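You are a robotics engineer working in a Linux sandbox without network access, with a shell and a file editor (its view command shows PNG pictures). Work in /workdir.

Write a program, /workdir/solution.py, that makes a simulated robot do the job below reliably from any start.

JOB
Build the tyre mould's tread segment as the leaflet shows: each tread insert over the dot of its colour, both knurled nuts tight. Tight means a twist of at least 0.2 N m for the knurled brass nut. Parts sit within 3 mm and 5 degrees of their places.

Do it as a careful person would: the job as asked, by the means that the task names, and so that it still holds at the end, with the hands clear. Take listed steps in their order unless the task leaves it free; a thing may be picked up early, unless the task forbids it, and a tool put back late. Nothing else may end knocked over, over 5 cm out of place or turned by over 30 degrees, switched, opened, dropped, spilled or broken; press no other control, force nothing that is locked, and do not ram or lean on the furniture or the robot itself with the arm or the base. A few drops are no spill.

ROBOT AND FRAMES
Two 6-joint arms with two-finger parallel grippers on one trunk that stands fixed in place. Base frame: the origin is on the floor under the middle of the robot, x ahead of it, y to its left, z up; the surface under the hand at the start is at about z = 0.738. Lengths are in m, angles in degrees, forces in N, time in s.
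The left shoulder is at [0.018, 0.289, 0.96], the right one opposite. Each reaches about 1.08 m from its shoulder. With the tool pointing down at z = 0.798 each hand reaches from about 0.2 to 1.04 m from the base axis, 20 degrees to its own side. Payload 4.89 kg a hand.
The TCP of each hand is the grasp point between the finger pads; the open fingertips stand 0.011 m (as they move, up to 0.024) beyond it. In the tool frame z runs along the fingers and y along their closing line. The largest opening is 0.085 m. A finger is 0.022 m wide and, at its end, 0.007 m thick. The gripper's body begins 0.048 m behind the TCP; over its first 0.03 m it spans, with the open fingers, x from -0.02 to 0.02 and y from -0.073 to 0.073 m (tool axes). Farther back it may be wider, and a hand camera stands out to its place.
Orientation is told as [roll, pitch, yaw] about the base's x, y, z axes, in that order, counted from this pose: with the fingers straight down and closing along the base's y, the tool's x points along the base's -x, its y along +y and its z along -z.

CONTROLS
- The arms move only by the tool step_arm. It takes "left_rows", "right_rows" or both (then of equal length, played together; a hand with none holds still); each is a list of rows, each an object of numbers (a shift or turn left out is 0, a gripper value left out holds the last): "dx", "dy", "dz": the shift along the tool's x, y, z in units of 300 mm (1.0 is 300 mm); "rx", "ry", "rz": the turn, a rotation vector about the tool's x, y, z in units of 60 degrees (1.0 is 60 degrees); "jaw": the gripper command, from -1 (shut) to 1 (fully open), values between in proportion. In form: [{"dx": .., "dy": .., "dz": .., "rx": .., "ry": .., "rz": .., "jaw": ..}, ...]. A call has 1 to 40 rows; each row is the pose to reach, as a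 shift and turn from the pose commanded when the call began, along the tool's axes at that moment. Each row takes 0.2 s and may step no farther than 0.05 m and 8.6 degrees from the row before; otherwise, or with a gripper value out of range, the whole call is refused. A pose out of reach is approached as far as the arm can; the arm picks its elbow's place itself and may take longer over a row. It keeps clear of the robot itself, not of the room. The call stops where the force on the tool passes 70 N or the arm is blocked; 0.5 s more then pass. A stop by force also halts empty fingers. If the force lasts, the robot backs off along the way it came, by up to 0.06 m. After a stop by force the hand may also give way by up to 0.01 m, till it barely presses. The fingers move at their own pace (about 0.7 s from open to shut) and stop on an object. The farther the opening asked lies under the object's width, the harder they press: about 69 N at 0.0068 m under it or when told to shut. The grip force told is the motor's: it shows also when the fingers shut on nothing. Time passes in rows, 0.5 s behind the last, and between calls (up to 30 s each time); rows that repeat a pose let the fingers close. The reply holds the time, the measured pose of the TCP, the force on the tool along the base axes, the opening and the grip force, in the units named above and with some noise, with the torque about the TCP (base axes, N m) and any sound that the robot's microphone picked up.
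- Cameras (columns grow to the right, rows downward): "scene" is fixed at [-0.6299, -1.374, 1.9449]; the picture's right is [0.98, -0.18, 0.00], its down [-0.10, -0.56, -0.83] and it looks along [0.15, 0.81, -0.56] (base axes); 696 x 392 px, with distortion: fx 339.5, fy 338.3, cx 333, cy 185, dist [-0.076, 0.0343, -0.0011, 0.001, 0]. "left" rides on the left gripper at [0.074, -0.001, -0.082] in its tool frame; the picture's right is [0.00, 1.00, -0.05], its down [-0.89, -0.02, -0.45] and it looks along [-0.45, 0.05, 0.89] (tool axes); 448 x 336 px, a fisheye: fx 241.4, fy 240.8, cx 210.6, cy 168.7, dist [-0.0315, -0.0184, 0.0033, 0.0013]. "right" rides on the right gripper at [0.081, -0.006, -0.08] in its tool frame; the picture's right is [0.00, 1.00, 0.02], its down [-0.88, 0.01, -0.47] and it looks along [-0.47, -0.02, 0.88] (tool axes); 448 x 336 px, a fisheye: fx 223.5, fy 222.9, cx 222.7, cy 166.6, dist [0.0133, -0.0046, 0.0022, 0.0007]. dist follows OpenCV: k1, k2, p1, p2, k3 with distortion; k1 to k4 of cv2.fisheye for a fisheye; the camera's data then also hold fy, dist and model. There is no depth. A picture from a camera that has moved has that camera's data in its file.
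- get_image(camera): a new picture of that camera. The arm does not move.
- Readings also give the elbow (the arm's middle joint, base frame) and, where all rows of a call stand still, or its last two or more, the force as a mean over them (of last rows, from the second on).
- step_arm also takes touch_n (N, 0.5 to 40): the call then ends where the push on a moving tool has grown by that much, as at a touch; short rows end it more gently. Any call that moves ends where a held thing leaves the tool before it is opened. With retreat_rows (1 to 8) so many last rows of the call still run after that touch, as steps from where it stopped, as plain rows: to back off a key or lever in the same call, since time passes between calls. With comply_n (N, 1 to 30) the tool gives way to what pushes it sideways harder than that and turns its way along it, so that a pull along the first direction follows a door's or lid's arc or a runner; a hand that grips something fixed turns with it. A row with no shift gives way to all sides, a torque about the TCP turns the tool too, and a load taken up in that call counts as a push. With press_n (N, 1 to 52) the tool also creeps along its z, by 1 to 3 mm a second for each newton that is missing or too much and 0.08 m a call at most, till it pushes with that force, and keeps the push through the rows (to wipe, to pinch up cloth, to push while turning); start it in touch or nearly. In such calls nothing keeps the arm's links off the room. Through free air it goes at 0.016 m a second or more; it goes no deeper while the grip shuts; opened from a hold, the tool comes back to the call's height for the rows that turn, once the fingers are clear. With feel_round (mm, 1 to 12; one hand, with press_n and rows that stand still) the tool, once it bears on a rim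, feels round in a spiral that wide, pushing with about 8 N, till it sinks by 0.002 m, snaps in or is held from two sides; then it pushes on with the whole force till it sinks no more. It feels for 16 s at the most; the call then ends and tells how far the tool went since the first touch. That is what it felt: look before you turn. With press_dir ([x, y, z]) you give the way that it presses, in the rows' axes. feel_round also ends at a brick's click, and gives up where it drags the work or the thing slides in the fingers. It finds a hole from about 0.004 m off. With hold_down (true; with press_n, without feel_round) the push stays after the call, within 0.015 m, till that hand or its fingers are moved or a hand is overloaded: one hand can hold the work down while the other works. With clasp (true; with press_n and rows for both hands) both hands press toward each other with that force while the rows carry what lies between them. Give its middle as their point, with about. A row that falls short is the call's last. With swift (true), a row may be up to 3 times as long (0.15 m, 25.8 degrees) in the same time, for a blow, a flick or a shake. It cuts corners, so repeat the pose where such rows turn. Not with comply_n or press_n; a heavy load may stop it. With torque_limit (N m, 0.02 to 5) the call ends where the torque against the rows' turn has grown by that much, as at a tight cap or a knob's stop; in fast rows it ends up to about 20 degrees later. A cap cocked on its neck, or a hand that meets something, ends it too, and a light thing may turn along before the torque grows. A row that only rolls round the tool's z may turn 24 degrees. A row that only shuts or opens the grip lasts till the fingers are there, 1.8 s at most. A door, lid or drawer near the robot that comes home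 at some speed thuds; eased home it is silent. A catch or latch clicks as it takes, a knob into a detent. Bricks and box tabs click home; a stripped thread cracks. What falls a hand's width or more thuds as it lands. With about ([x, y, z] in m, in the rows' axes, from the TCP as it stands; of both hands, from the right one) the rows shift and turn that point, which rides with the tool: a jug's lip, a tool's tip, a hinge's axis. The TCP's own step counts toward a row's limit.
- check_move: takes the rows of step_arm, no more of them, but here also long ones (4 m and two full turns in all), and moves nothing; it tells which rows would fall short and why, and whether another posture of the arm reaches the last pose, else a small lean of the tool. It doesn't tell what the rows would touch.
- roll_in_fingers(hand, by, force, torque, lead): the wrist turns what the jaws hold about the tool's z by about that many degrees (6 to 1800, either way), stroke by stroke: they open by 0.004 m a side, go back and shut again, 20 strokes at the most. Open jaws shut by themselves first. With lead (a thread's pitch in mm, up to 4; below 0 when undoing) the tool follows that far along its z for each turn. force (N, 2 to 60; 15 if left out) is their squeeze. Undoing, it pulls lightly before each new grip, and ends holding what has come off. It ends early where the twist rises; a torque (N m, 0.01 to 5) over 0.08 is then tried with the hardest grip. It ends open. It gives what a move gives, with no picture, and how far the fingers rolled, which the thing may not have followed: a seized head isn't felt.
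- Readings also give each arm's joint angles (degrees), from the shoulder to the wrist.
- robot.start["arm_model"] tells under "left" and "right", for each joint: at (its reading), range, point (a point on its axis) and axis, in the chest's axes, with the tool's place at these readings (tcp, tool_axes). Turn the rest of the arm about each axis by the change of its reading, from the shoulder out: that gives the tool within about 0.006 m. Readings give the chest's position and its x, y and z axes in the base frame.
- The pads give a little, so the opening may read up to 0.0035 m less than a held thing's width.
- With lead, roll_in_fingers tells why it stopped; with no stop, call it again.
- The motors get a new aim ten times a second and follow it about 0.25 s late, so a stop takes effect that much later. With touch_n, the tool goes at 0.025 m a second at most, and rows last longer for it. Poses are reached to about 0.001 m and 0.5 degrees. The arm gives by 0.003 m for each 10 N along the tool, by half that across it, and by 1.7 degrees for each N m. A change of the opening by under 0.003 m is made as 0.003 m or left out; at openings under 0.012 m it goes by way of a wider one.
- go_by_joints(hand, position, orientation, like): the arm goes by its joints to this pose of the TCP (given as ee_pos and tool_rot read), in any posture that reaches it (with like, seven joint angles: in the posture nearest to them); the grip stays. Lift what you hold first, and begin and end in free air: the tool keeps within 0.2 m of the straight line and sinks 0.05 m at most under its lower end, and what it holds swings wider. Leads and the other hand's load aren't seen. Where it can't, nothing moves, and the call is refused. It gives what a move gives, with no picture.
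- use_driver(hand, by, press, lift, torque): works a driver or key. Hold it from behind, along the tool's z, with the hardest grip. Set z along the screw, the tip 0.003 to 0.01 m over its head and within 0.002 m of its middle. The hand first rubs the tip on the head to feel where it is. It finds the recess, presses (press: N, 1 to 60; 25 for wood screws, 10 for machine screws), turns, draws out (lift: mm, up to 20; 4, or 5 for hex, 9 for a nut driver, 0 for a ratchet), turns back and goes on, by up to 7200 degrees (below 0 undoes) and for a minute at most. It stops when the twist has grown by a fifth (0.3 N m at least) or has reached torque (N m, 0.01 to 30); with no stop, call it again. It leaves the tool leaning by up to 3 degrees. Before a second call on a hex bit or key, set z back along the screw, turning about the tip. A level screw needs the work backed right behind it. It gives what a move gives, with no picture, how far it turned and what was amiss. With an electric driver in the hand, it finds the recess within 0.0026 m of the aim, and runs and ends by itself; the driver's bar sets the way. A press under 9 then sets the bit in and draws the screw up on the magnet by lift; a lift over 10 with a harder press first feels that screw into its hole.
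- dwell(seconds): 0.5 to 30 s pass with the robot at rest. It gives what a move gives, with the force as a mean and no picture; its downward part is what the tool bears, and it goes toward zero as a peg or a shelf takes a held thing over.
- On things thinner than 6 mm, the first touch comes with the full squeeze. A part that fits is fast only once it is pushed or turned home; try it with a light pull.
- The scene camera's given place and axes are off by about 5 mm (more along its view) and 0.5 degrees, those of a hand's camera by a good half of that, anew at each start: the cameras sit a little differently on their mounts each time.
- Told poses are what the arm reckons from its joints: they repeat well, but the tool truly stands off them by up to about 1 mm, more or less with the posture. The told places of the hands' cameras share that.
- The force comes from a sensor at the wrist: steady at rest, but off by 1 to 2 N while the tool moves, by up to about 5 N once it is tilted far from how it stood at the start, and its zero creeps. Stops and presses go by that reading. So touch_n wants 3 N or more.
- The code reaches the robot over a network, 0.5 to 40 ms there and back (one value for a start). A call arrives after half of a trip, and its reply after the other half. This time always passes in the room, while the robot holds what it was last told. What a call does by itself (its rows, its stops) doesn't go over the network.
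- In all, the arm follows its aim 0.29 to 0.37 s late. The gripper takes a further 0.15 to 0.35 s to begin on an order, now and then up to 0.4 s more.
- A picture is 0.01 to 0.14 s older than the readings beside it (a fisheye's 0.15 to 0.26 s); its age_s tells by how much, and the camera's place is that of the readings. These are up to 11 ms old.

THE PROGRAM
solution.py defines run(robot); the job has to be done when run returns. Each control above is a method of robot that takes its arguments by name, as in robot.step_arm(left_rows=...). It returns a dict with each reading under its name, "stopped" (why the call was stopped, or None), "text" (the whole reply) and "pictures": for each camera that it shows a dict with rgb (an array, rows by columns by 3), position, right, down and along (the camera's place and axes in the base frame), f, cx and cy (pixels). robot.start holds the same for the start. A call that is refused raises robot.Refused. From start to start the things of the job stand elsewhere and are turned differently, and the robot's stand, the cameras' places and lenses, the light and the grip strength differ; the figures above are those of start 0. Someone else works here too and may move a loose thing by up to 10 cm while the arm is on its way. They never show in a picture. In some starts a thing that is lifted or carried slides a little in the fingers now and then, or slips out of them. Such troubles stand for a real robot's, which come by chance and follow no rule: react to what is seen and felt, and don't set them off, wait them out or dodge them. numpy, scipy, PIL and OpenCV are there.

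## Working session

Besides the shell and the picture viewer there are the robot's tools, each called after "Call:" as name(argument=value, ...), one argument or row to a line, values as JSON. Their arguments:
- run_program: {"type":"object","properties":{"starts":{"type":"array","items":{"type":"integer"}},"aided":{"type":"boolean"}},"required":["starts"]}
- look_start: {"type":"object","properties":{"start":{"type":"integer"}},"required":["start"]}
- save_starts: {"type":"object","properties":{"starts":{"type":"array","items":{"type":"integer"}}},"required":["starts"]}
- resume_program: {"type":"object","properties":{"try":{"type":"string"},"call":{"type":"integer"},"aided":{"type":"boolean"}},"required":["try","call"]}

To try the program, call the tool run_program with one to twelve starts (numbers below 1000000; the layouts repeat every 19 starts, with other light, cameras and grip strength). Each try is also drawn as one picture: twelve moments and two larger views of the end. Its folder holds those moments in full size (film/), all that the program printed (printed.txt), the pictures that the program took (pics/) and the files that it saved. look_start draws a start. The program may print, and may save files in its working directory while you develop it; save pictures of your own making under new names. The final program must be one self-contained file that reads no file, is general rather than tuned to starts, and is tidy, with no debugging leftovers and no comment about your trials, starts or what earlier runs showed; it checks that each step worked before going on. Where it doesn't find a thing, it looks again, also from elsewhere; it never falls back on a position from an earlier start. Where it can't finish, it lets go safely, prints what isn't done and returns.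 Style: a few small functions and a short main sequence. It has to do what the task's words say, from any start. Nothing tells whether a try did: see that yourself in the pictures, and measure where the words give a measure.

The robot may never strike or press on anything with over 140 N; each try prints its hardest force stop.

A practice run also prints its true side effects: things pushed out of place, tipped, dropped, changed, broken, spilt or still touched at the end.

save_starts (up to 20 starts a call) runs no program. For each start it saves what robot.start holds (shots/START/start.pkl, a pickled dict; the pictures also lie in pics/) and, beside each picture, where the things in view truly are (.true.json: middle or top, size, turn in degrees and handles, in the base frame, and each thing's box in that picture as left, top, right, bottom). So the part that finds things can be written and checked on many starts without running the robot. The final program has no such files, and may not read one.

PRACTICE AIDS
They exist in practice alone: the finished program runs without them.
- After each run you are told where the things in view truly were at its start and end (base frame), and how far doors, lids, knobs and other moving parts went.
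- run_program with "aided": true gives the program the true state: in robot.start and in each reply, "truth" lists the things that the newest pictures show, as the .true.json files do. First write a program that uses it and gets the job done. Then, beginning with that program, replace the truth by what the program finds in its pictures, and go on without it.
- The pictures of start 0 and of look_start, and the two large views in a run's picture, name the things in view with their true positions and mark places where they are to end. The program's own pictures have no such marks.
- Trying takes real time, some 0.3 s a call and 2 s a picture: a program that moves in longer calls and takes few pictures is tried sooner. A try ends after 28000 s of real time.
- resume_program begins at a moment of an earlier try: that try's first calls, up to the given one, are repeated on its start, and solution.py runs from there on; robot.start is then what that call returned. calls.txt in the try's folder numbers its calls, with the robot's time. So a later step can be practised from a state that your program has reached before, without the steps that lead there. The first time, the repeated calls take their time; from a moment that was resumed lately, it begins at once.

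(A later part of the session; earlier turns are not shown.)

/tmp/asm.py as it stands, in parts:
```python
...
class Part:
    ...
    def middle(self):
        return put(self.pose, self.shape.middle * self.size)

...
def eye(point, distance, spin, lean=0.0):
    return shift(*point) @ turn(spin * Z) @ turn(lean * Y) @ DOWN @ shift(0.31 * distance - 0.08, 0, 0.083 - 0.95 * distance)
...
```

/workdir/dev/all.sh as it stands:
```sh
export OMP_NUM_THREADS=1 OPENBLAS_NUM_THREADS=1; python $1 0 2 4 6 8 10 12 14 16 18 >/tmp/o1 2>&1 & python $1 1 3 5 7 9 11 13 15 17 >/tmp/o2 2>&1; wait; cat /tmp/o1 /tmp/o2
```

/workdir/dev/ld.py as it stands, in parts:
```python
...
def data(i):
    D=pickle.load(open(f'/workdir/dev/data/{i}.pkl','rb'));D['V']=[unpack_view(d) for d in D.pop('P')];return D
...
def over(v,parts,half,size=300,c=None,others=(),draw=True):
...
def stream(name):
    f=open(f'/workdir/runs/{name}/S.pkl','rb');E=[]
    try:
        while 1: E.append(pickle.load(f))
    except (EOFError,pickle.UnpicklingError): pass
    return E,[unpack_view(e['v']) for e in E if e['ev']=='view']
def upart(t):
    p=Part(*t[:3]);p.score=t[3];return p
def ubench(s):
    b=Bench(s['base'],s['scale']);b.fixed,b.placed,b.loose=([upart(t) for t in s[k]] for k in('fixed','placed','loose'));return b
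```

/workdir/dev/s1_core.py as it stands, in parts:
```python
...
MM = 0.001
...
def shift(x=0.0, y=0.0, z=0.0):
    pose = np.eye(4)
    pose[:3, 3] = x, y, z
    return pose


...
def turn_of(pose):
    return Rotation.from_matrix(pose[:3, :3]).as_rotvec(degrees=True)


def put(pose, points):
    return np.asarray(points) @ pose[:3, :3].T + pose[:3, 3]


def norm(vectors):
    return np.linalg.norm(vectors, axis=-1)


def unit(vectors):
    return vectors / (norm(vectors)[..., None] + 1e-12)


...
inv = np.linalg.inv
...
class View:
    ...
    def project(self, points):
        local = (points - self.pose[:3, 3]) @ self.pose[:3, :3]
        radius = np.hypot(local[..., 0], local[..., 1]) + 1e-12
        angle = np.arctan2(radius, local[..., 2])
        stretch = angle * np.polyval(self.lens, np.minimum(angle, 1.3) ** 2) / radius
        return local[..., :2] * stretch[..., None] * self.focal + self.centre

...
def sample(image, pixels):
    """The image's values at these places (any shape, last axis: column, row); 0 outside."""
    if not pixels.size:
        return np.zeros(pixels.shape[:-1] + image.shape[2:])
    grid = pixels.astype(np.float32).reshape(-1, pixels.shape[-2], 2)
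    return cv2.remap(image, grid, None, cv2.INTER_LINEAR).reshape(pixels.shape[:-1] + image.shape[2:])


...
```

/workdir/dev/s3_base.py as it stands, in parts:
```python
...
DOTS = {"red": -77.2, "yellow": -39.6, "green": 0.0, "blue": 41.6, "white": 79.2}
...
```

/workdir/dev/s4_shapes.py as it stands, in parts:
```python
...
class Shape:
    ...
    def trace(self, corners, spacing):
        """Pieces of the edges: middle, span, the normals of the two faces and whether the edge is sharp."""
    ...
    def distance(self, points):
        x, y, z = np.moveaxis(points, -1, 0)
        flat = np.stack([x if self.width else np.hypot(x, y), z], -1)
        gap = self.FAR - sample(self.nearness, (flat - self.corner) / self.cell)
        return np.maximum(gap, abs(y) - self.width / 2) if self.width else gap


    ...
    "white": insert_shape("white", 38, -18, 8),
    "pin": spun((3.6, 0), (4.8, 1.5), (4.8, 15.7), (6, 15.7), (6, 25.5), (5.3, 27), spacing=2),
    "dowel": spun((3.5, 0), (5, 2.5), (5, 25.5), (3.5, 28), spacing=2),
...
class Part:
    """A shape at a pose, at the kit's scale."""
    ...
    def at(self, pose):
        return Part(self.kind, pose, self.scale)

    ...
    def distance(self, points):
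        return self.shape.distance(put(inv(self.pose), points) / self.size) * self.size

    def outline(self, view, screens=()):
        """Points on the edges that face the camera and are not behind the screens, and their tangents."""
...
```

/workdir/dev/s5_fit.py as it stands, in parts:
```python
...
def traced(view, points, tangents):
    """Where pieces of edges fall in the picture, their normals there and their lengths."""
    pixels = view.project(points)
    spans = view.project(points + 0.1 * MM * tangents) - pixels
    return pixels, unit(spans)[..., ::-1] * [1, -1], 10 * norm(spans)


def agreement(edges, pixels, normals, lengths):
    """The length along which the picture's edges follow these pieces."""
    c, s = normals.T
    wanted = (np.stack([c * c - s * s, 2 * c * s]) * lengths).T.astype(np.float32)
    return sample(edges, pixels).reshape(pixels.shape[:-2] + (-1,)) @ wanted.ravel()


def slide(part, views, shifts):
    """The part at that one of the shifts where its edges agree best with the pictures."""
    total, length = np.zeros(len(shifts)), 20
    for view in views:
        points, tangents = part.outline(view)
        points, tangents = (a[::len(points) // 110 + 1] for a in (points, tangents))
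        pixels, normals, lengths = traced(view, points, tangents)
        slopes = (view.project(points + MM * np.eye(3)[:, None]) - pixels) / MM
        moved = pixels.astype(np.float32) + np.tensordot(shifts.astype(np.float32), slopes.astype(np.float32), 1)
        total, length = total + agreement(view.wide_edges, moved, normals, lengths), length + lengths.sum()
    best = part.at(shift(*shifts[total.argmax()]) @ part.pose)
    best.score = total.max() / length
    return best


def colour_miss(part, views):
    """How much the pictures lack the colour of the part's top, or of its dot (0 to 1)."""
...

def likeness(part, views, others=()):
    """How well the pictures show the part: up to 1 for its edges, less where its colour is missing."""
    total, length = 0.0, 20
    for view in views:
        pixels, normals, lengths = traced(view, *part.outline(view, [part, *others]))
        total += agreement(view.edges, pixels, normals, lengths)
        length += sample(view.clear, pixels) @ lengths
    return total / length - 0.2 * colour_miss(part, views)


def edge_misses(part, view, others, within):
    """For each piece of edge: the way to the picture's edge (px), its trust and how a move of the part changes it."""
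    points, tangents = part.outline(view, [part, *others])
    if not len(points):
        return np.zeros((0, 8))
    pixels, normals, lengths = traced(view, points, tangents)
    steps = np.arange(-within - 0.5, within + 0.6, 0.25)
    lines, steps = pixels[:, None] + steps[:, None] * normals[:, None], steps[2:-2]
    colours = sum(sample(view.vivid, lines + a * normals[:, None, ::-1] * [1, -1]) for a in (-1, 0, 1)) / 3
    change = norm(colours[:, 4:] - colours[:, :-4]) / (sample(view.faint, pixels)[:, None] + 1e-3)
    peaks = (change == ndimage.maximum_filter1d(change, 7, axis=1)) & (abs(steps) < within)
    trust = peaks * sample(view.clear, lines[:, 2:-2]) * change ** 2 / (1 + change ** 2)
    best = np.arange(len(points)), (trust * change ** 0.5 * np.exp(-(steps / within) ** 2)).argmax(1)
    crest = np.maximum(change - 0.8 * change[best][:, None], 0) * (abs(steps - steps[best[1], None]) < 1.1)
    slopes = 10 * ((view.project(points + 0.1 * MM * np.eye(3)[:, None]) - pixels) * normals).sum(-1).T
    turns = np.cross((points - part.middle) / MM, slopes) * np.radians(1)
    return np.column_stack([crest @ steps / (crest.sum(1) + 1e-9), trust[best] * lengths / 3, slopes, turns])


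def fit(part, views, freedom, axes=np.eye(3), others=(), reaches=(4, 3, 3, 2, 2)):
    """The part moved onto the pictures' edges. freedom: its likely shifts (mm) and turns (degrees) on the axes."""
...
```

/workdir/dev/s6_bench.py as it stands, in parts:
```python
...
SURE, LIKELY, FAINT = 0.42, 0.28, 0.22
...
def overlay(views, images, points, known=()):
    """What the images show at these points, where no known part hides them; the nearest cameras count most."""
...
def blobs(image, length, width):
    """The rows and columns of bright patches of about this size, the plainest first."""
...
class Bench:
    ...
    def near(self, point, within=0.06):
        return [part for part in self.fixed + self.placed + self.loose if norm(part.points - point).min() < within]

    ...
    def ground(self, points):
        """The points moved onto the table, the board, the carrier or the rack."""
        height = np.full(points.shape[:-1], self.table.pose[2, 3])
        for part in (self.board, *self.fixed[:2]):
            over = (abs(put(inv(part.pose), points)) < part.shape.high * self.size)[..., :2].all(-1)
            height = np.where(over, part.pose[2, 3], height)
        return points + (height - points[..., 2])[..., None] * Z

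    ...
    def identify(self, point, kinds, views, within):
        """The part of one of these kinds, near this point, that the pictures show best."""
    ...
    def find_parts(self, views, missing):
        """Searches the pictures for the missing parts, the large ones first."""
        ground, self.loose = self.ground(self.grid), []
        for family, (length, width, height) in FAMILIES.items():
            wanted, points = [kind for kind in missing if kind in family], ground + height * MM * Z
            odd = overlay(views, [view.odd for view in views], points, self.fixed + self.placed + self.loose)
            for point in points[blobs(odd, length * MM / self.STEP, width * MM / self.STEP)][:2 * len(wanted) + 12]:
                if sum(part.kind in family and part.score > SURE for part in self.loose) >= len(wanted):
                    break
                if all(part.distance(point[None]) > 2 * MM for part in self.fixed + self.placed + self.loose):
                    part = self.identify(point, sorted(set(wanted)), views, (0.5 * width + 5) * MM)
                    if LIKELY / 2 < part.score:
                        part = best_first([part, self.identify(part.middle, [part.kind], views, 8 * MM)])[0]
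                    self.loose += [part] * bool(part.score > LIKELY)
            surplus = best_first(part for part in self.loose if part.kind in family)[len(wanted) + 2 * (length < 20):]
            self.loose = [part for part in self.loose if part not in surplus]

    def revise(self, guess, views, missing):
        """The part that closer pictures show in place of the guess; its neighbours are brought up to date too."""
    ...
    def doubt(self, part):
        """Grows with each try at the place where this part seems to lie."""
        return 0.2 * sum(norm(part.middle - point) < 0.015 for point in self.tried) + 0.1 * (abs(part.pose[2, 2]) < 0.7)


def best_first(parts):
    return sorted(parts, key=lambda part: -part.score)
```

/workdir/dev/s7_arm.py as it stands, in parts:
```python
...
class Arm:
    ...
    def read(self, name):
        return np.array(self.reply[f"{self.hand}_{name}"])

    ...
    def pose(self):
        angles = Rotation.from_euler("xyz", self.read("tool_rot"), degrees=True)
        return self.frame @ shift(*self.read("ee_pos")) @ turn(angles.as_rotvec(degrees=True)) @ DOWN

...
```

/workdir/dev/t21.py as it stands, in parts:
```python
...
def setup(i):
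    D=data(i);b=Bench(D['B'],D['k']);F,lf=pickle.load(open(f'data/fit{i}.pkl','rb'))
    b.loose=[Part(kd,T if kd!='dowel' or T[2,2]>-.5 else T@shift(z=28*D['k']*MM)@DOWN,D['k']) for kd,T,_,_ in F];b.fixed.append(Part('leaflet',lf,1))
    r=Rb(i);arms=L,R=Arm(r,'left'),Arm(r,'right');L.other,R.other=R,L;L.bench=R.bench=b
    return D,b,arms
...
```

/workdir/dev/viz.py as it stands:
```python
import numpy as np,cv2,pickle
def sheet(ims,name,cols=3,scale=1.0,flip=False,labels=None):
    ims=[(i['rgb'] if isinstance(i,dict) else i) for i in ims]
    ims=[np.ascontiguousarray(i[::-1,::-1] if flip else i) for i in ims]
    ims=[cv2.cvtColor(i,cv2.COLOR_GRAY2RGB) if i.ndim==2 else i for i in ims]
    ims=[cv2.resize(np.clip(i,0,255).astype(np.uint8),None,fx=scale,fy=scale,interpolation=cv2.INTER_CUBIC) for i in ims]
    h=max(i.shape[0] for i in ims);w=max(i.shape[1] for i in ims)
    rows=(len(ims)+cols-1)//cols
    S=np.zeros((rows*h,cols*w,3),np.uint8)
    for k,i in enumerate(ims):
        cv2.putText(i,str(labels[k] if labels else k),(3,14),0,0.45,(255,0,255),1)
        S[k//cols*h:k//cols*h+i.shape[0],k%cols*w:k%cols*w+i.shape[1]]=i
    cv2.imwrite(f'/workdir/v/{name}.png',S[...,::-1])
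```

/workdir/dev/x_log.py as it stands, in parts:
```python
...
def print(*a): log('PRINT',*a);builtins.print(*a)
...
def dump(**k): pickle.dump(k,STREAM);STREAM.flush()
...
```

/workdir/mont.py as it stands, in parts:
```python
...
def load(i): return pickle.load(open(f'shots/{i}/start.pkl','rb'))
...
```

```bash
cd /workdir/dev; head -2 ../runs/012_start16/log.txt | cut -c1-330; grep 'revise dowel' ../runs/012_start16/log.txt | head -3 | cut -c1-120; cat > t26.py <<'E'
from ld import *
E,V=stream('012_start16');ims=[]
s=[e for e in E if e['ev']=='survey'][0];b=ubench(s['state']);SV=[V[i] for i in s['views']]
c=np.array([0.634,0.118,0.759]);print(put(inv(b.base),c)*1000)
W=sorted((v for v in SV if sample(v.clear,v.project(c[None]))[0]>.5),key=lambda v:norm(v.pose[:3,3]-c))[:6]
p=b.identify(c,['dowel'],SV,.01);print(p.score,p.middle-c,p.pose[2,2],[round(likeness(p,[v]),2) for v in W],colour_miss(p,W))
ims+=[over(v,[p],.05,200,draw=False) for v in W]
for e in [e for e in E if e['ev']=='revise' and e['guess'][0]=='dowel'][1:5]:
    b=ubench(e['state']);g=upart(e['guess']);W=[V[i] for i in e['views']];p=b.identify(g.middle,['dowel'],W,.009) if 0 else None
    g=min(b.loose,key=lambda q:norm(q.middle-g.middle));p=b.revise(g,W,e['missing']);print(round(p.score,2),[round(likeness(p,[v]),2) for v in W],colour_miss(p,W))
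    ims+=[over(v,[p],.04,200) for v in W]
sheet(ims,'a',6)
E
python t26.py
```

```text
[38 73s] bench [548.5 131.8 765.9   0.    0.  -82.4] 0.963 [array([ 1.9,  3. ,  5.7, -0.2,  0.4, -0.1]), array([ 5.2, -0.2, -0.6, -0.2,  0.2,  0.2])] [-0.1 -0.4 -0.7  0.   0.   0.1] leaflet [  1.  184.  -32.7   0.    0.   91. ]
[79 122s] survey 20s leaflet [ -3.  182.  -32.7   0.    0.   91. ] plate84 plate89 green48 blue50 yellow50 clamp80 white49 red53 clamp71 nut88 nut89 pin70 pin54 pin51 pin53 dowel48 dowel44L dowel31L dowel32L dowel58 dowel58
[316 552s] revise dowel 0.58 -> dowel 0.50 3 at [302.   84.3  -7.8] T:[0.  0.3 0.9] y0 t0/0
[343 604s] revise dowel 0.58 -> dowel 0.35 3 at [91.1 82.7 -7.7] T:[0.5 0.6 0.8] y0 t0/0
[369 648s] revise dowel 0.57 -> dowel 0.48 3 at [254.9 113.4 -19.3] T:[ 0.4 -0.2  0.4] y0 t0/0
[25.01 82.91 -6.87]
0.5528482822331381 [ 0.  0. -0.] 0.9999998943090443 [np.float64(0.47), np.float64(0.53), np.float64(0.36), np.float64(0.33), np.float64(0.49), np.float64(0.39)] 0.0
0.35 [np.float64(0.38), np.float64(0.3), np.float64(0.25)] 0.0
0.48 [np.float64(0.45), np.float64(0.51), np.float64(0.32)] 0.0
0.15 [np.float64(0.04), np.float64(0.04), np.float64(0.06)] 0.0
0.43 [np.float64(0.26), np.float64(0.06), np.float64(0.26)] 0.0
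```

View /workdir/v/a.png

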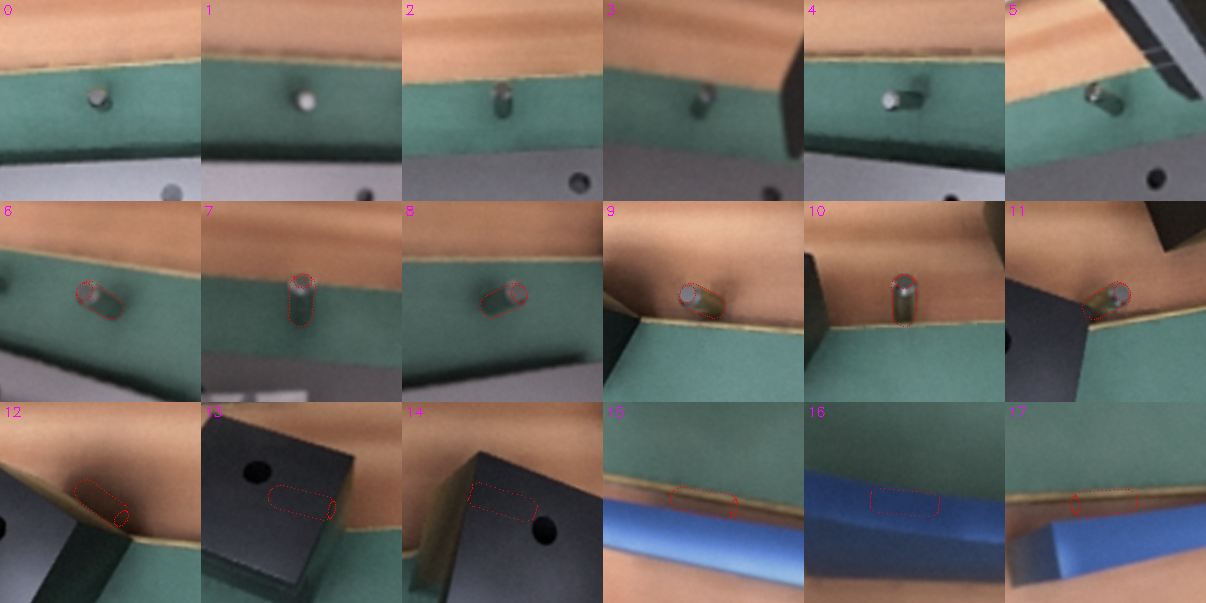

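```bash
cd /workdir/dev; cat > t27.py <<'E'
from t21 import *
def tensors(part,views,others):
    A=np.zeros((2,2));M=5*np.eye(2)
    for view in views:
        P,Tn=part.outline(view,[part,*others])
        if not len(P): continue
        px,n,l=traced(view,P,Tn);c,s=n.T
        a=(sample(view.edges,px)*np.stack([c*c-s*s,2*c*s],1)).sum(1)
        d=unit(((view.project(P+.1*MM*np.eye(3)[:2,None])-px)*n).sum(-1).T)
        A+=(d.T*a*l)@d;M+=(d.T*l*sample(view.clear,px))@d
    return np.sort(np.linalg.eigvals(inv(M)@A).real)
R=[]
for i in map(int,sys.argv[1:]):
    D,b,arms=setup(i);true=[p for p in b.loose if p.kind in('pin','dowel')];b.loose=[p for p in b.loose if p not in true]
    views=[v for v in D['V'] if v.tag=='survey'];close=[v for v in D['V'] if v.tag not in('survey','cal')]
    points=b.ground(b.grid)+8*MM*Z
    odd=overlay(views,[v.odd for v in views],points,b.fixed+b.loose)
    for r,point in enumerate(points[blobs(odd,7,5)][:36]):
        if not all(part.distance(point[None])>2*MM for part in b.fixed+b.loose): continue
        p=b.identify(point,['dowel','pin'],views,10*MM)
        if p.score<.14: continue
        p=best_first([p,b.identify(p.middle,[p.kind],views,8*MM)])[0]
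        W=sorted((v for v in views if sample(v.clear,v.project(p.middle[None]))[0]>.5),key=lambda v:norm(v.pose[:3,3]-p.middle))[:6]
        t=min(true,key=lambda t:norm(t.middle-p.middle))
        R.append((i,r,p.kind,p.pose[2,2]<.7,t.kind if norm(t.middle-p.middle)<.006 else 'near' if norm(t.middle-p.middle)<.025 else 'ghost',p.score,*tensors(p,W,b.near(p.middle)),colour_miss(p,W),np.mean([colour_miss(p,[v]) for v in W]),p.pose))
pickle.dump(R,open(f'/tmp/R{sys.argv[1]}.pkl','wb'))
E
bash all.sh t27.py; python - <<'E'
import pickle,numpy as np
np.set_printoptions(precision=2,suppress=True,linewidth=170)
R=pickle.load(open('/tmp/R0.pkl','rb'))+pickle.load(open('/tmp/R1.pkl','rb'))
for key in sorted({r[2:5] for r in R}):
    A=np.array([(r[1],)+r[5:10] for r in R if r[2:5]==key]);print(key,len(A),*[np.percentile(A[:,j],[0,10,50,90,100]) for j in (0,1,2,5)])
for r in sorted([r for r in R if r[4]=='ghost'],key=lambda r:-r[6])[:14]: print(r[:4],np.array(r[5:10]))
E
```

```text
('dowel', np.False_, 'dowel') 71 [ 3.  4.  6. 13. 27.] [0.38 0.45 0.54 0.66 0.71] [0.32 0.41 0.54 0.67 0.72] [0.   0.   0.   0.1  0.31]
('dowel', np.False_, 'ghost') 17 [ 7.  11.  23.  31.8 35. ] [0.14 0.16 0.18 0.32 0.4 ] [-0.07 -0.01  0.08  0.18  0.41] [0.   0.   0.18 0.44 0.78]
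('dowel', np.False_, 'pin') 2 [2. 2. 2. 2. 2.] [0.41 0.42 0.49 0.56 0.58] [0.45 0.46 0.52 0.58 0.6 ] [0.23 0.24 0.26 0.29 0.3 ]
('dowel', np.True_, 'dowel') 6 [ 0.   2.5  6.   9.5 12. ] [0.45 0.45 0.55 0.65 0.69] [0.33 0.37 0.44 0.54 0.57] [0.   0.   0.01 0.05 0.07]
('dowel', np.True_, 'ghost') 309 [ 3.  9. 19. 31. 35.] [0.14 0.18 0.25 0.33 0.45] [-0.48 -0.26 -0.1   0.13  0.44] [0.   0.   0.17 0.52 0.9 ]
('dowel', np.True_, 'near') 3 [15.  15.4 17.  29.  32. ] [0.2  0.22 0.28 0.32 0.33] [-0.06 -0.05 -0.01  0.06  0.07] [0.14 0.14 0.14 0.31 0.36]
('pin', np.False_, 'ghost') 4 [12.  15.  24.5 27.7 28. ] [0.16 0.16 0.18 0.19 0.19] [0.04 0.05 0.06 0.12 0.15] [0.02 0.13 0.41 0.5  0.53]
('pin', np.False_, 'pin') 72 [ 0.   0.   1.5  3.  34. ] [0.35 0.48 0.57 0.7  0.72] [0.29 0.42 0.55 0.69 0.72] [0.   0.   0.16 0.33 0.59]
('pin', np.True_, 'ghost') 21 [ 4.  7. 19. 32. 32.] [0.14 0.15 0.17 0.26 0.3 ] [-0.33 -0.21 -0.02  0.27  0.28] [0.   0.   0.13 0.3  0.39]
('pin', np.True_, 'near') 2 [33.  33.1 33.5 33.9 34. ] [0.17 0.18 0.21 0.24 0.25] [-0.2  -0.17 -0.08  0.02  0.04] [0. 0. 0. 0. 0.]
('pin', np.True_, 'pin') 3 [0.  0.4 2.  2.8 3. ] [0.36 0.37 0.42 0.42 0.42] [0.08 0.1  0.18 0.19 0.19] [0.   0.   0.   0.01 0.01]
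(17, 25, 'dowel', np.True_) [0.38 0.44 0.48 0.   0.22]
(14, 21, 'dowel', np.False_) [0.4  0.41 0.73 0.   0.1 ]
(14, 23, 'dowel', np.True_) [0.43 0.3  0.61 0.12 0.31]
(7, 7, 'pin', np.True_) [0.27 0.28 0.37 0.   0.  ]
(2, 13, 'dowel', np.True_) [0.42 0.28 0.65 0.39 0.55]
(7, 8, 'pin', np.True_) [0.26 0.28 0.35 0.   0.  ]
(7, 10, 'pin', np.True_) [0.26 0.27 0.35 0.   0.  ]
(2, 6, 'dowel', np.True_) [0.34 0.27 0.64 0.39 0.55]
(11, 6, 'dowel', np.True_) [0.28 0.27 0.38 0.   0.  ]
(9, 9, 'dowel', np.True_) [0.25 0.26 0.43 0.   0.  ]
(11, 14, 'dowel', np.True_) [0.27 0.26 0.38 0.   0.  ]
(10, 15, 'dowel', np.True_) [0.27 0.25 0.38 0.   0.  ]
(16, 16, 'dowel', np.True_) [0.28 0.24 0.36 0.   0.23]
(7, 5, 'dowel', np.True_) [0.25 0.24 0.38 0.   0.  ]
```

```bash
cd /workdir/dev; cat > t28.py <<'E'
from t21 import *
R=pickle.load(open('/tmp/R0.pkl','rb'))+pickle.load(open('/tmp/R1.pkl','rb'));ims=[];L=[]
for r in sorted([r for r in R if r[4]=='ghost'],key=lambda r:-r[6]-r[5])[:9]+[r for r in R if r[2:5] in(('pin',True,'pin'),)]+[r for r in R if r[4]==r[2] and r[1]>15][:4]:
    D=data(r[0]);p=Part(r[2],r[-1],D['k'])
    W=sorted((v for v in D['V'] if v.tag=='survey' and sample(v.clear,v.project(p.middle[None]))[0]>.5),key=lambda v:norm(v.pose[:3,3]-p.middle))[:2]
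    ims+=[over(v,[p],.04,150,draw=j==0) for j,v in enumerate(W)];L+=[f'{r[0]} {r[1]} {r[2]}',f'{r[5]:.2f} {r[6]:.2f}'];print(r[:2],put(inv(D['B']),p.middle)*1000)
sheet(ims,'a',8,labels=L)
E
python t28.py
```

```text
(17, 25) [  47.98 -208.58  -26.04]
(14, 21) [117.21  69.53  -7.7 ]
(14, 23) [109.39 118.01 -21.23]
(2, 13) [-357.11  -60.6   -26.25]
(17, 14) [243.8  103.39 -15.51]
(2, 6) [-357.03  -60.57  -26.15]
(7, 7) [ 322.21 -189.39  -19.38]
(11, 6) [-181.01  180.48  -28.52]
(9, 24) [ 47.48 124.4  -23.66]
(0, 0) [118.72 135.18 -26.85]
(17, 2) [ 56.09 119.82 -27.7 ]
(17, 3) [ 199.15 -163.09  -27.11]
(10, 20) [182.57  83.74  -7.6 ]
(14, 16) [228.64 -85.3   -7.77]
(18, 16) [225.86 -93.53  -7.61]
(7, 18) [32.24 82.67 -7.6 ]
```

View /workdir/v/a.png

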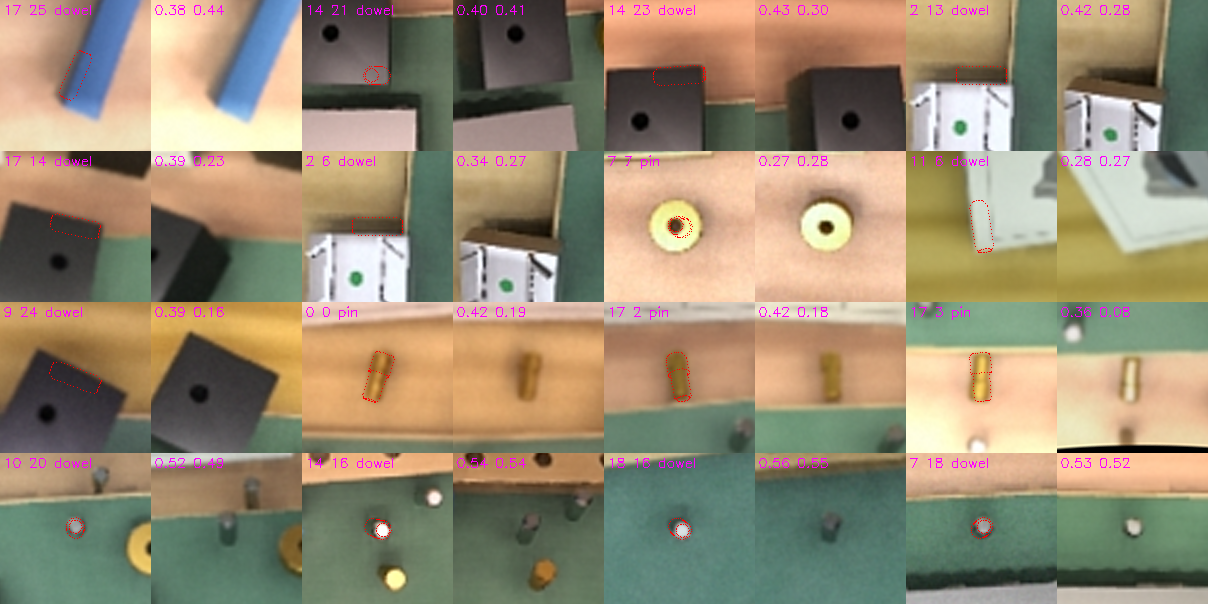

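```bash
cd /workdir/dev && cat > ed.py <<'E'
def sub(f,*pairs):
    s=open(f).read()
    for a,b in zip(pairs[::2],pairs[1::2]):
        assert s.count(a)==1,(f,s.count(a),a)
        s=s.replace(a,b)
    open(f,'w').write(s)
def cut(f,a,b,new):
    s=open(f).read();i=s.index(a);j=s.index(b,i) if b else len(s)
    open(f,'w').write(s[:i]+new+s[j:])
E
python - <<'E'
from ed import *
cut('s5_fit.py','def agreement','def slide','''def agreement(edges, pixels, normals):
    """How well the picture's edges follow each of these pieces (-1 to 1)."""
    (c, s), found = normals.T.astype(np.float32), sample(edges, pixels)
    return found[..., 0] * (c * c - s * s) + found[..., 1] * (2 * c * s)


''')
sub('s5_fit.py','agreement(view.wide_edges, moved, normals, lengths)','agreement(view.wide_edges, moved, normals) @ lengths')
cut('s5_fit.py','def likeness','def edge_misses','''def likeness(part, views, others=()):
    """How well the pictures show the part: up to 1 for edges in all directions, less where its colour is missing."""
    shown, sought = np.zeros((2, 2)), 10 * np.eye(2)
    for view in views:
        pixels, normals, lengths = traced(view, *part.outline(view, [part, *others]))
        across = unit(normals @ view.pose[:2, :2].T)
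        shown += across.T * lengths * agreement(view.edges, pixels, normals) @ across
        sought += across.T * lengths * sample(view.clear, pixels) @ across
    weakest = np.linalg.eigvals(inv(sought) @ shown).real.min()
    return 0.6 * shown.trace() / sought.trace() + 0.4 * weakest - 0.2 * colour_miss(part, views)


''')
sub('s4_shapes.py','(4.8, 15.7), (6, 15.7)','(4.8, 15.4), (6, 15.8)')
sub('s6_bench.py','''                if sum(part.kind in family and part.score > SURE for part in self.loose) >= len(wanted):''','''                if sum(part.kind in family and part.score - self.doubt(part) > SURE for part in self.loose) >= len(wanted):''',
 '[:2 * len(wanted) + 12]','[:len(wanted) + 12 + 20 * (length < 20)]')
E
cat > t29.py <<'E'
from ld import *
np.set_printoptions(precision=1)
cv2.setNumThreads(1)
def look(part,view):
    axes=view.tool[:3,:3]
    tries=[fit(part.at(shift(z=-d*MM)@part.pose),[view],[0.7,0.2,2,0.2,1,0.2],axes,reaches=(3,2,2)) for d in (0,-3,2,4,6,8,10,12)]
    return max(tries,key=lambda p:p.score-5*norm(p.middle-part.middle))
R={}
for name in sys.argv[1:]:
    E,V=stream(name)
    for e in [e for e in E if e['ev']=='hold'][:24]:
        p=upart(e['part']);v=V[e['view']];row=[]
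        for d in (0,3,7):
            s=look(p.at(shift(z=d*MM)@p.pose),v);row+=list(((s.middle-p.middle)@v.tool[:3,:3]*1000)[::2])
            if d==0: row+=[turn_of(s.pose@inv(p.pose))@v.tool[:3,1],s.score*10]
        R.setdefault('insert' if p.kind in DOTS else p.kind,[]).append(row)
        if abs(np.delete(row,[2,3])).max()>1.8: print(name,e['n'],p.kind,np.array(row))
for k,A in R.items(): print(k,len(A),np.median(A,0),np.std(A,0),np.min(A,0)[3].round(1))
E
python t29.py 012_start{0,1,13,16}
```

```text
012_start0 91 red [ 1.9  1.1 -3.   6.2  1.9  1.1  1.9  1.1]
012_start0 193 white [-0.3  4.9 -1.3  5.5 -0.4  5.  -0.3  4.9]
012_start0 491 dowel [ 0.2  1.5 -0.1  1.   0.1  1.8  0.1 -4.6]
012_start16 469 plate [ 0.3  3.3  1.5  7.8  0.2  2.7 -0.1  1.7]
insert 22 [-0.2  0.4 -0.2  5.5 -0.2  0.4 -0.2  0.4] [0.6 1.1 0.7 0.5 0.6 1.2 0.6 1.1] 4.7
pin 16 [-0.3  0.2  0.   4.3 -0.3  0.3 -0.3  0.3] [0.2 0.4 0.1 0.4 0.3 0.6 0.3 0.6] 3.5
dowel 23 [ 0.   0.1  0.   2.8  0.2  0.1  0.2 -0.1] [0.2 0.7 0.1 0.7 0.3 0.8 0.3 1.2] 1.0
plate 4 [ 0.1  1.3  0.3  8.4 -0.1  0.3 -0.2  0.2] [0.3 1.4 0.9 0.3 0.4 1.4 0.3 1.1] 7.8
clamp 4 [-0.2  0.2 -0.   6.  -0.2  0.1 -0.2  0.1] [0.3 0.4 0.3 0.8 0.3 0.4 0.3 0.4] 4.6
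nut 4 [-0.2  0.4 -0.5  6.7 -0.1  0.3 -0.1  0.3] [0.3 0.3 0.1 0.3 0.3 0.3 0.3 0.3] 6.4
```

```bash
cd /workdir/dev && cat > t30.py <<'E'
from ld import *
cv2.setNumThreads(1)
def insp(goal,views,b):
    o=b.near(goal.middle)
    return best_first(fit(goal.at(shift(z=d*MM)@goal.pose),views,[2,2,2,1,1,1],others=o) for d in (0,4,8))[0]
P={};N={}
for name in sys.argv[1:]:
    E,V=stream(name)
    C=[e for e in E if e['ev']=='confirm']
    if name=='012_start0': C=C[:9]
    for i,e in enumerate(C):
        b=ubench(e['state']);g=upart(e['part']);W=V[e['first']:e['first']+3];s=insp(g,W,b);k=lambda g:'insert' if g.kind in DOTS else g.kind
        P.setdefault(k(g),[]).append([s.score,*((s.middle-g.middle)@b.base[:3,:3]*1000),norm(turn_of(inv(g.pose)@s.pose))]);b.placed.append(g)
        for f in C[i+1:i+3]:
            h=upart(f['part'])
            if norm(h.middle-g.middle)<.1: N.setdefault(k(h),[]).append(insp(h,W,b).score)
for k,A in P.items(): print(k,len(A),np.min(A,0),np.median(A,0),np.max(A,0),'absent',np.sort(N.get(k,[0]))[-3:])
E
python t30.py 012_start{0,1,13,16}
```

```text
insert 20 [ 0.51 -0.62 -0.16 -0.58  0.05] [ 0.56  0.09  0.38 -0.29  0.65] [0.63 0.94 0.68 0.37 1.26] absent [0.08 0.09 0.1 ]
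pin 16 [ 0.55 -0.33 -0.63 -2.1   0.03] [ 0.61  0.2  -0.08 -1.25  0.05] [ 0.66  0.61  0.93 -0.47  0.11] absent [0.09 0.1  0.18]
dowel 7 [ 0.27 -0.62 -0.49 -0.5   0.05] [0.3  0.05 0.21 0.49 0.1 ] [0.4  0.62 0.45 1.46 0.16] absent [0.21 0.26 0.29]
plate 4 [ 0.71 -0.13 -0.28 -0.64  0.43] [ 0.79  0.25  0.53 -0.24  0.49] [0.82 0.44 1.03 0.12 0.66] absent [-0.06 -0.05  0.06]
clamp 4 [ 0.62 -0.57  0.1  -0.31  0.56] [ 0.71 -0.32  0.76 -0.27  0.67] [ 0.73  0.15  0.98 -0.08  0.91] absent [0]
nut 4 [ 0.82 -1.13  0.05 -0.9   0.36] [ 0.86 -0.3   0.28 -0.52  0.54] [ 0.87  0.76  0.57 -0.06  0.65] absent [-0.17 -0.17 -0.16]
```

```bash
cd /workdir/dev && python - <<'E'
from ld import *
for name in('012_start13','012_start16'):
    E,V=stream(name);C=[e for e in E if e['ev']=='call']
    for i,e in enumerate(C):
        if e['name']=='roll_in_fingers':
            h=e['args']['hand'];print(h,C[i-1]['rep'][h+'_joint angles'][-1],e['rep'][h+'_joint angles'][-1],e['rep'][h+'_opening'],e['rep'][h+'_ee_pos'],[l for l in e['rep']['text'].split('\n') if not l.startswith(('left_','right_','chest','time'))])
s=pickle.load(open('../shots/0/start.pkl','rb'));m=s['arm_model']['right'];print([j['range'] for j in m['joints']] if 'joints' in m else m.keys())
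E
```

```text
right 15.2 154.2 0.0409 [0.5319, 0.2355, 0.8421] ['fingers rolled: 1040.0', 'strokes: 7']
right 154.2 153.9 0.0409 [0.5321, 0.2358, 0.8405] ['fingers rolled: 900.0', 'strokes: 6']
right 153.9 72.8 0.0409 [0.5319, 0.236, 0.8408] ['fingers rolled: 78.0', 'strokes: 3', 'stopped: the twist at the wrist rose to the torque asked for']
right -2.0 148.0 0.0409 [0.5904, 0.0085, 0.8424] ['fingers rolled: 1050.0', 'strokes: 7']
right 148.0 147.6 0.0409 [0.5898, 0.0088, 0.8392] ['fingers rolled: 900.0', 'strokes: 6']
right 147.6 46.3 0.0409 [0.5903, 0.0089, 0.8391] ['fingers rolled: 61.0', 'strokes: 3', 'stopped: the twist at the wrist rose to the torque asked for']
right 22.7 151.7 0.042 [0.534, 0.2486, 0.841] ['fingers rolled: 1030.0', 'strokes: 7']
right 151.7 151.1 0.042 [0.5336, 0.2475, 0.8388] ['fingers rolled: 900.0', 'strokes: 6']
right 151.1 104.8 0.0425 [0.5334, 0.2478, 0.8387] ['fingers rolled: 139.0', 'strokes: 3', 'stopped: the twist at the wrist rose to the torque asked for']
right 6.9 146.1 0.0405 [0.5645, 0.0165, 0.8417] ['fingers rolled: 1040.0', 'strokes: 7']
right 146.1 146.0 0.0405 [0.5643, 0.0164, 0.8397] ['fingers rolled: 900.0', 'strokes: 6']
right 146.0 81.9 0.0405 [0.5644, 0.0165, 0.8394] ['fingers rolled: 144.0', 'strokes: 3', 'stopped: the twist at the wrist rose to the torque asked for']
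dict_keys(['at', 'range', 'point', 'axis', 'slides', 'tcp', 'tool_axes'])
```

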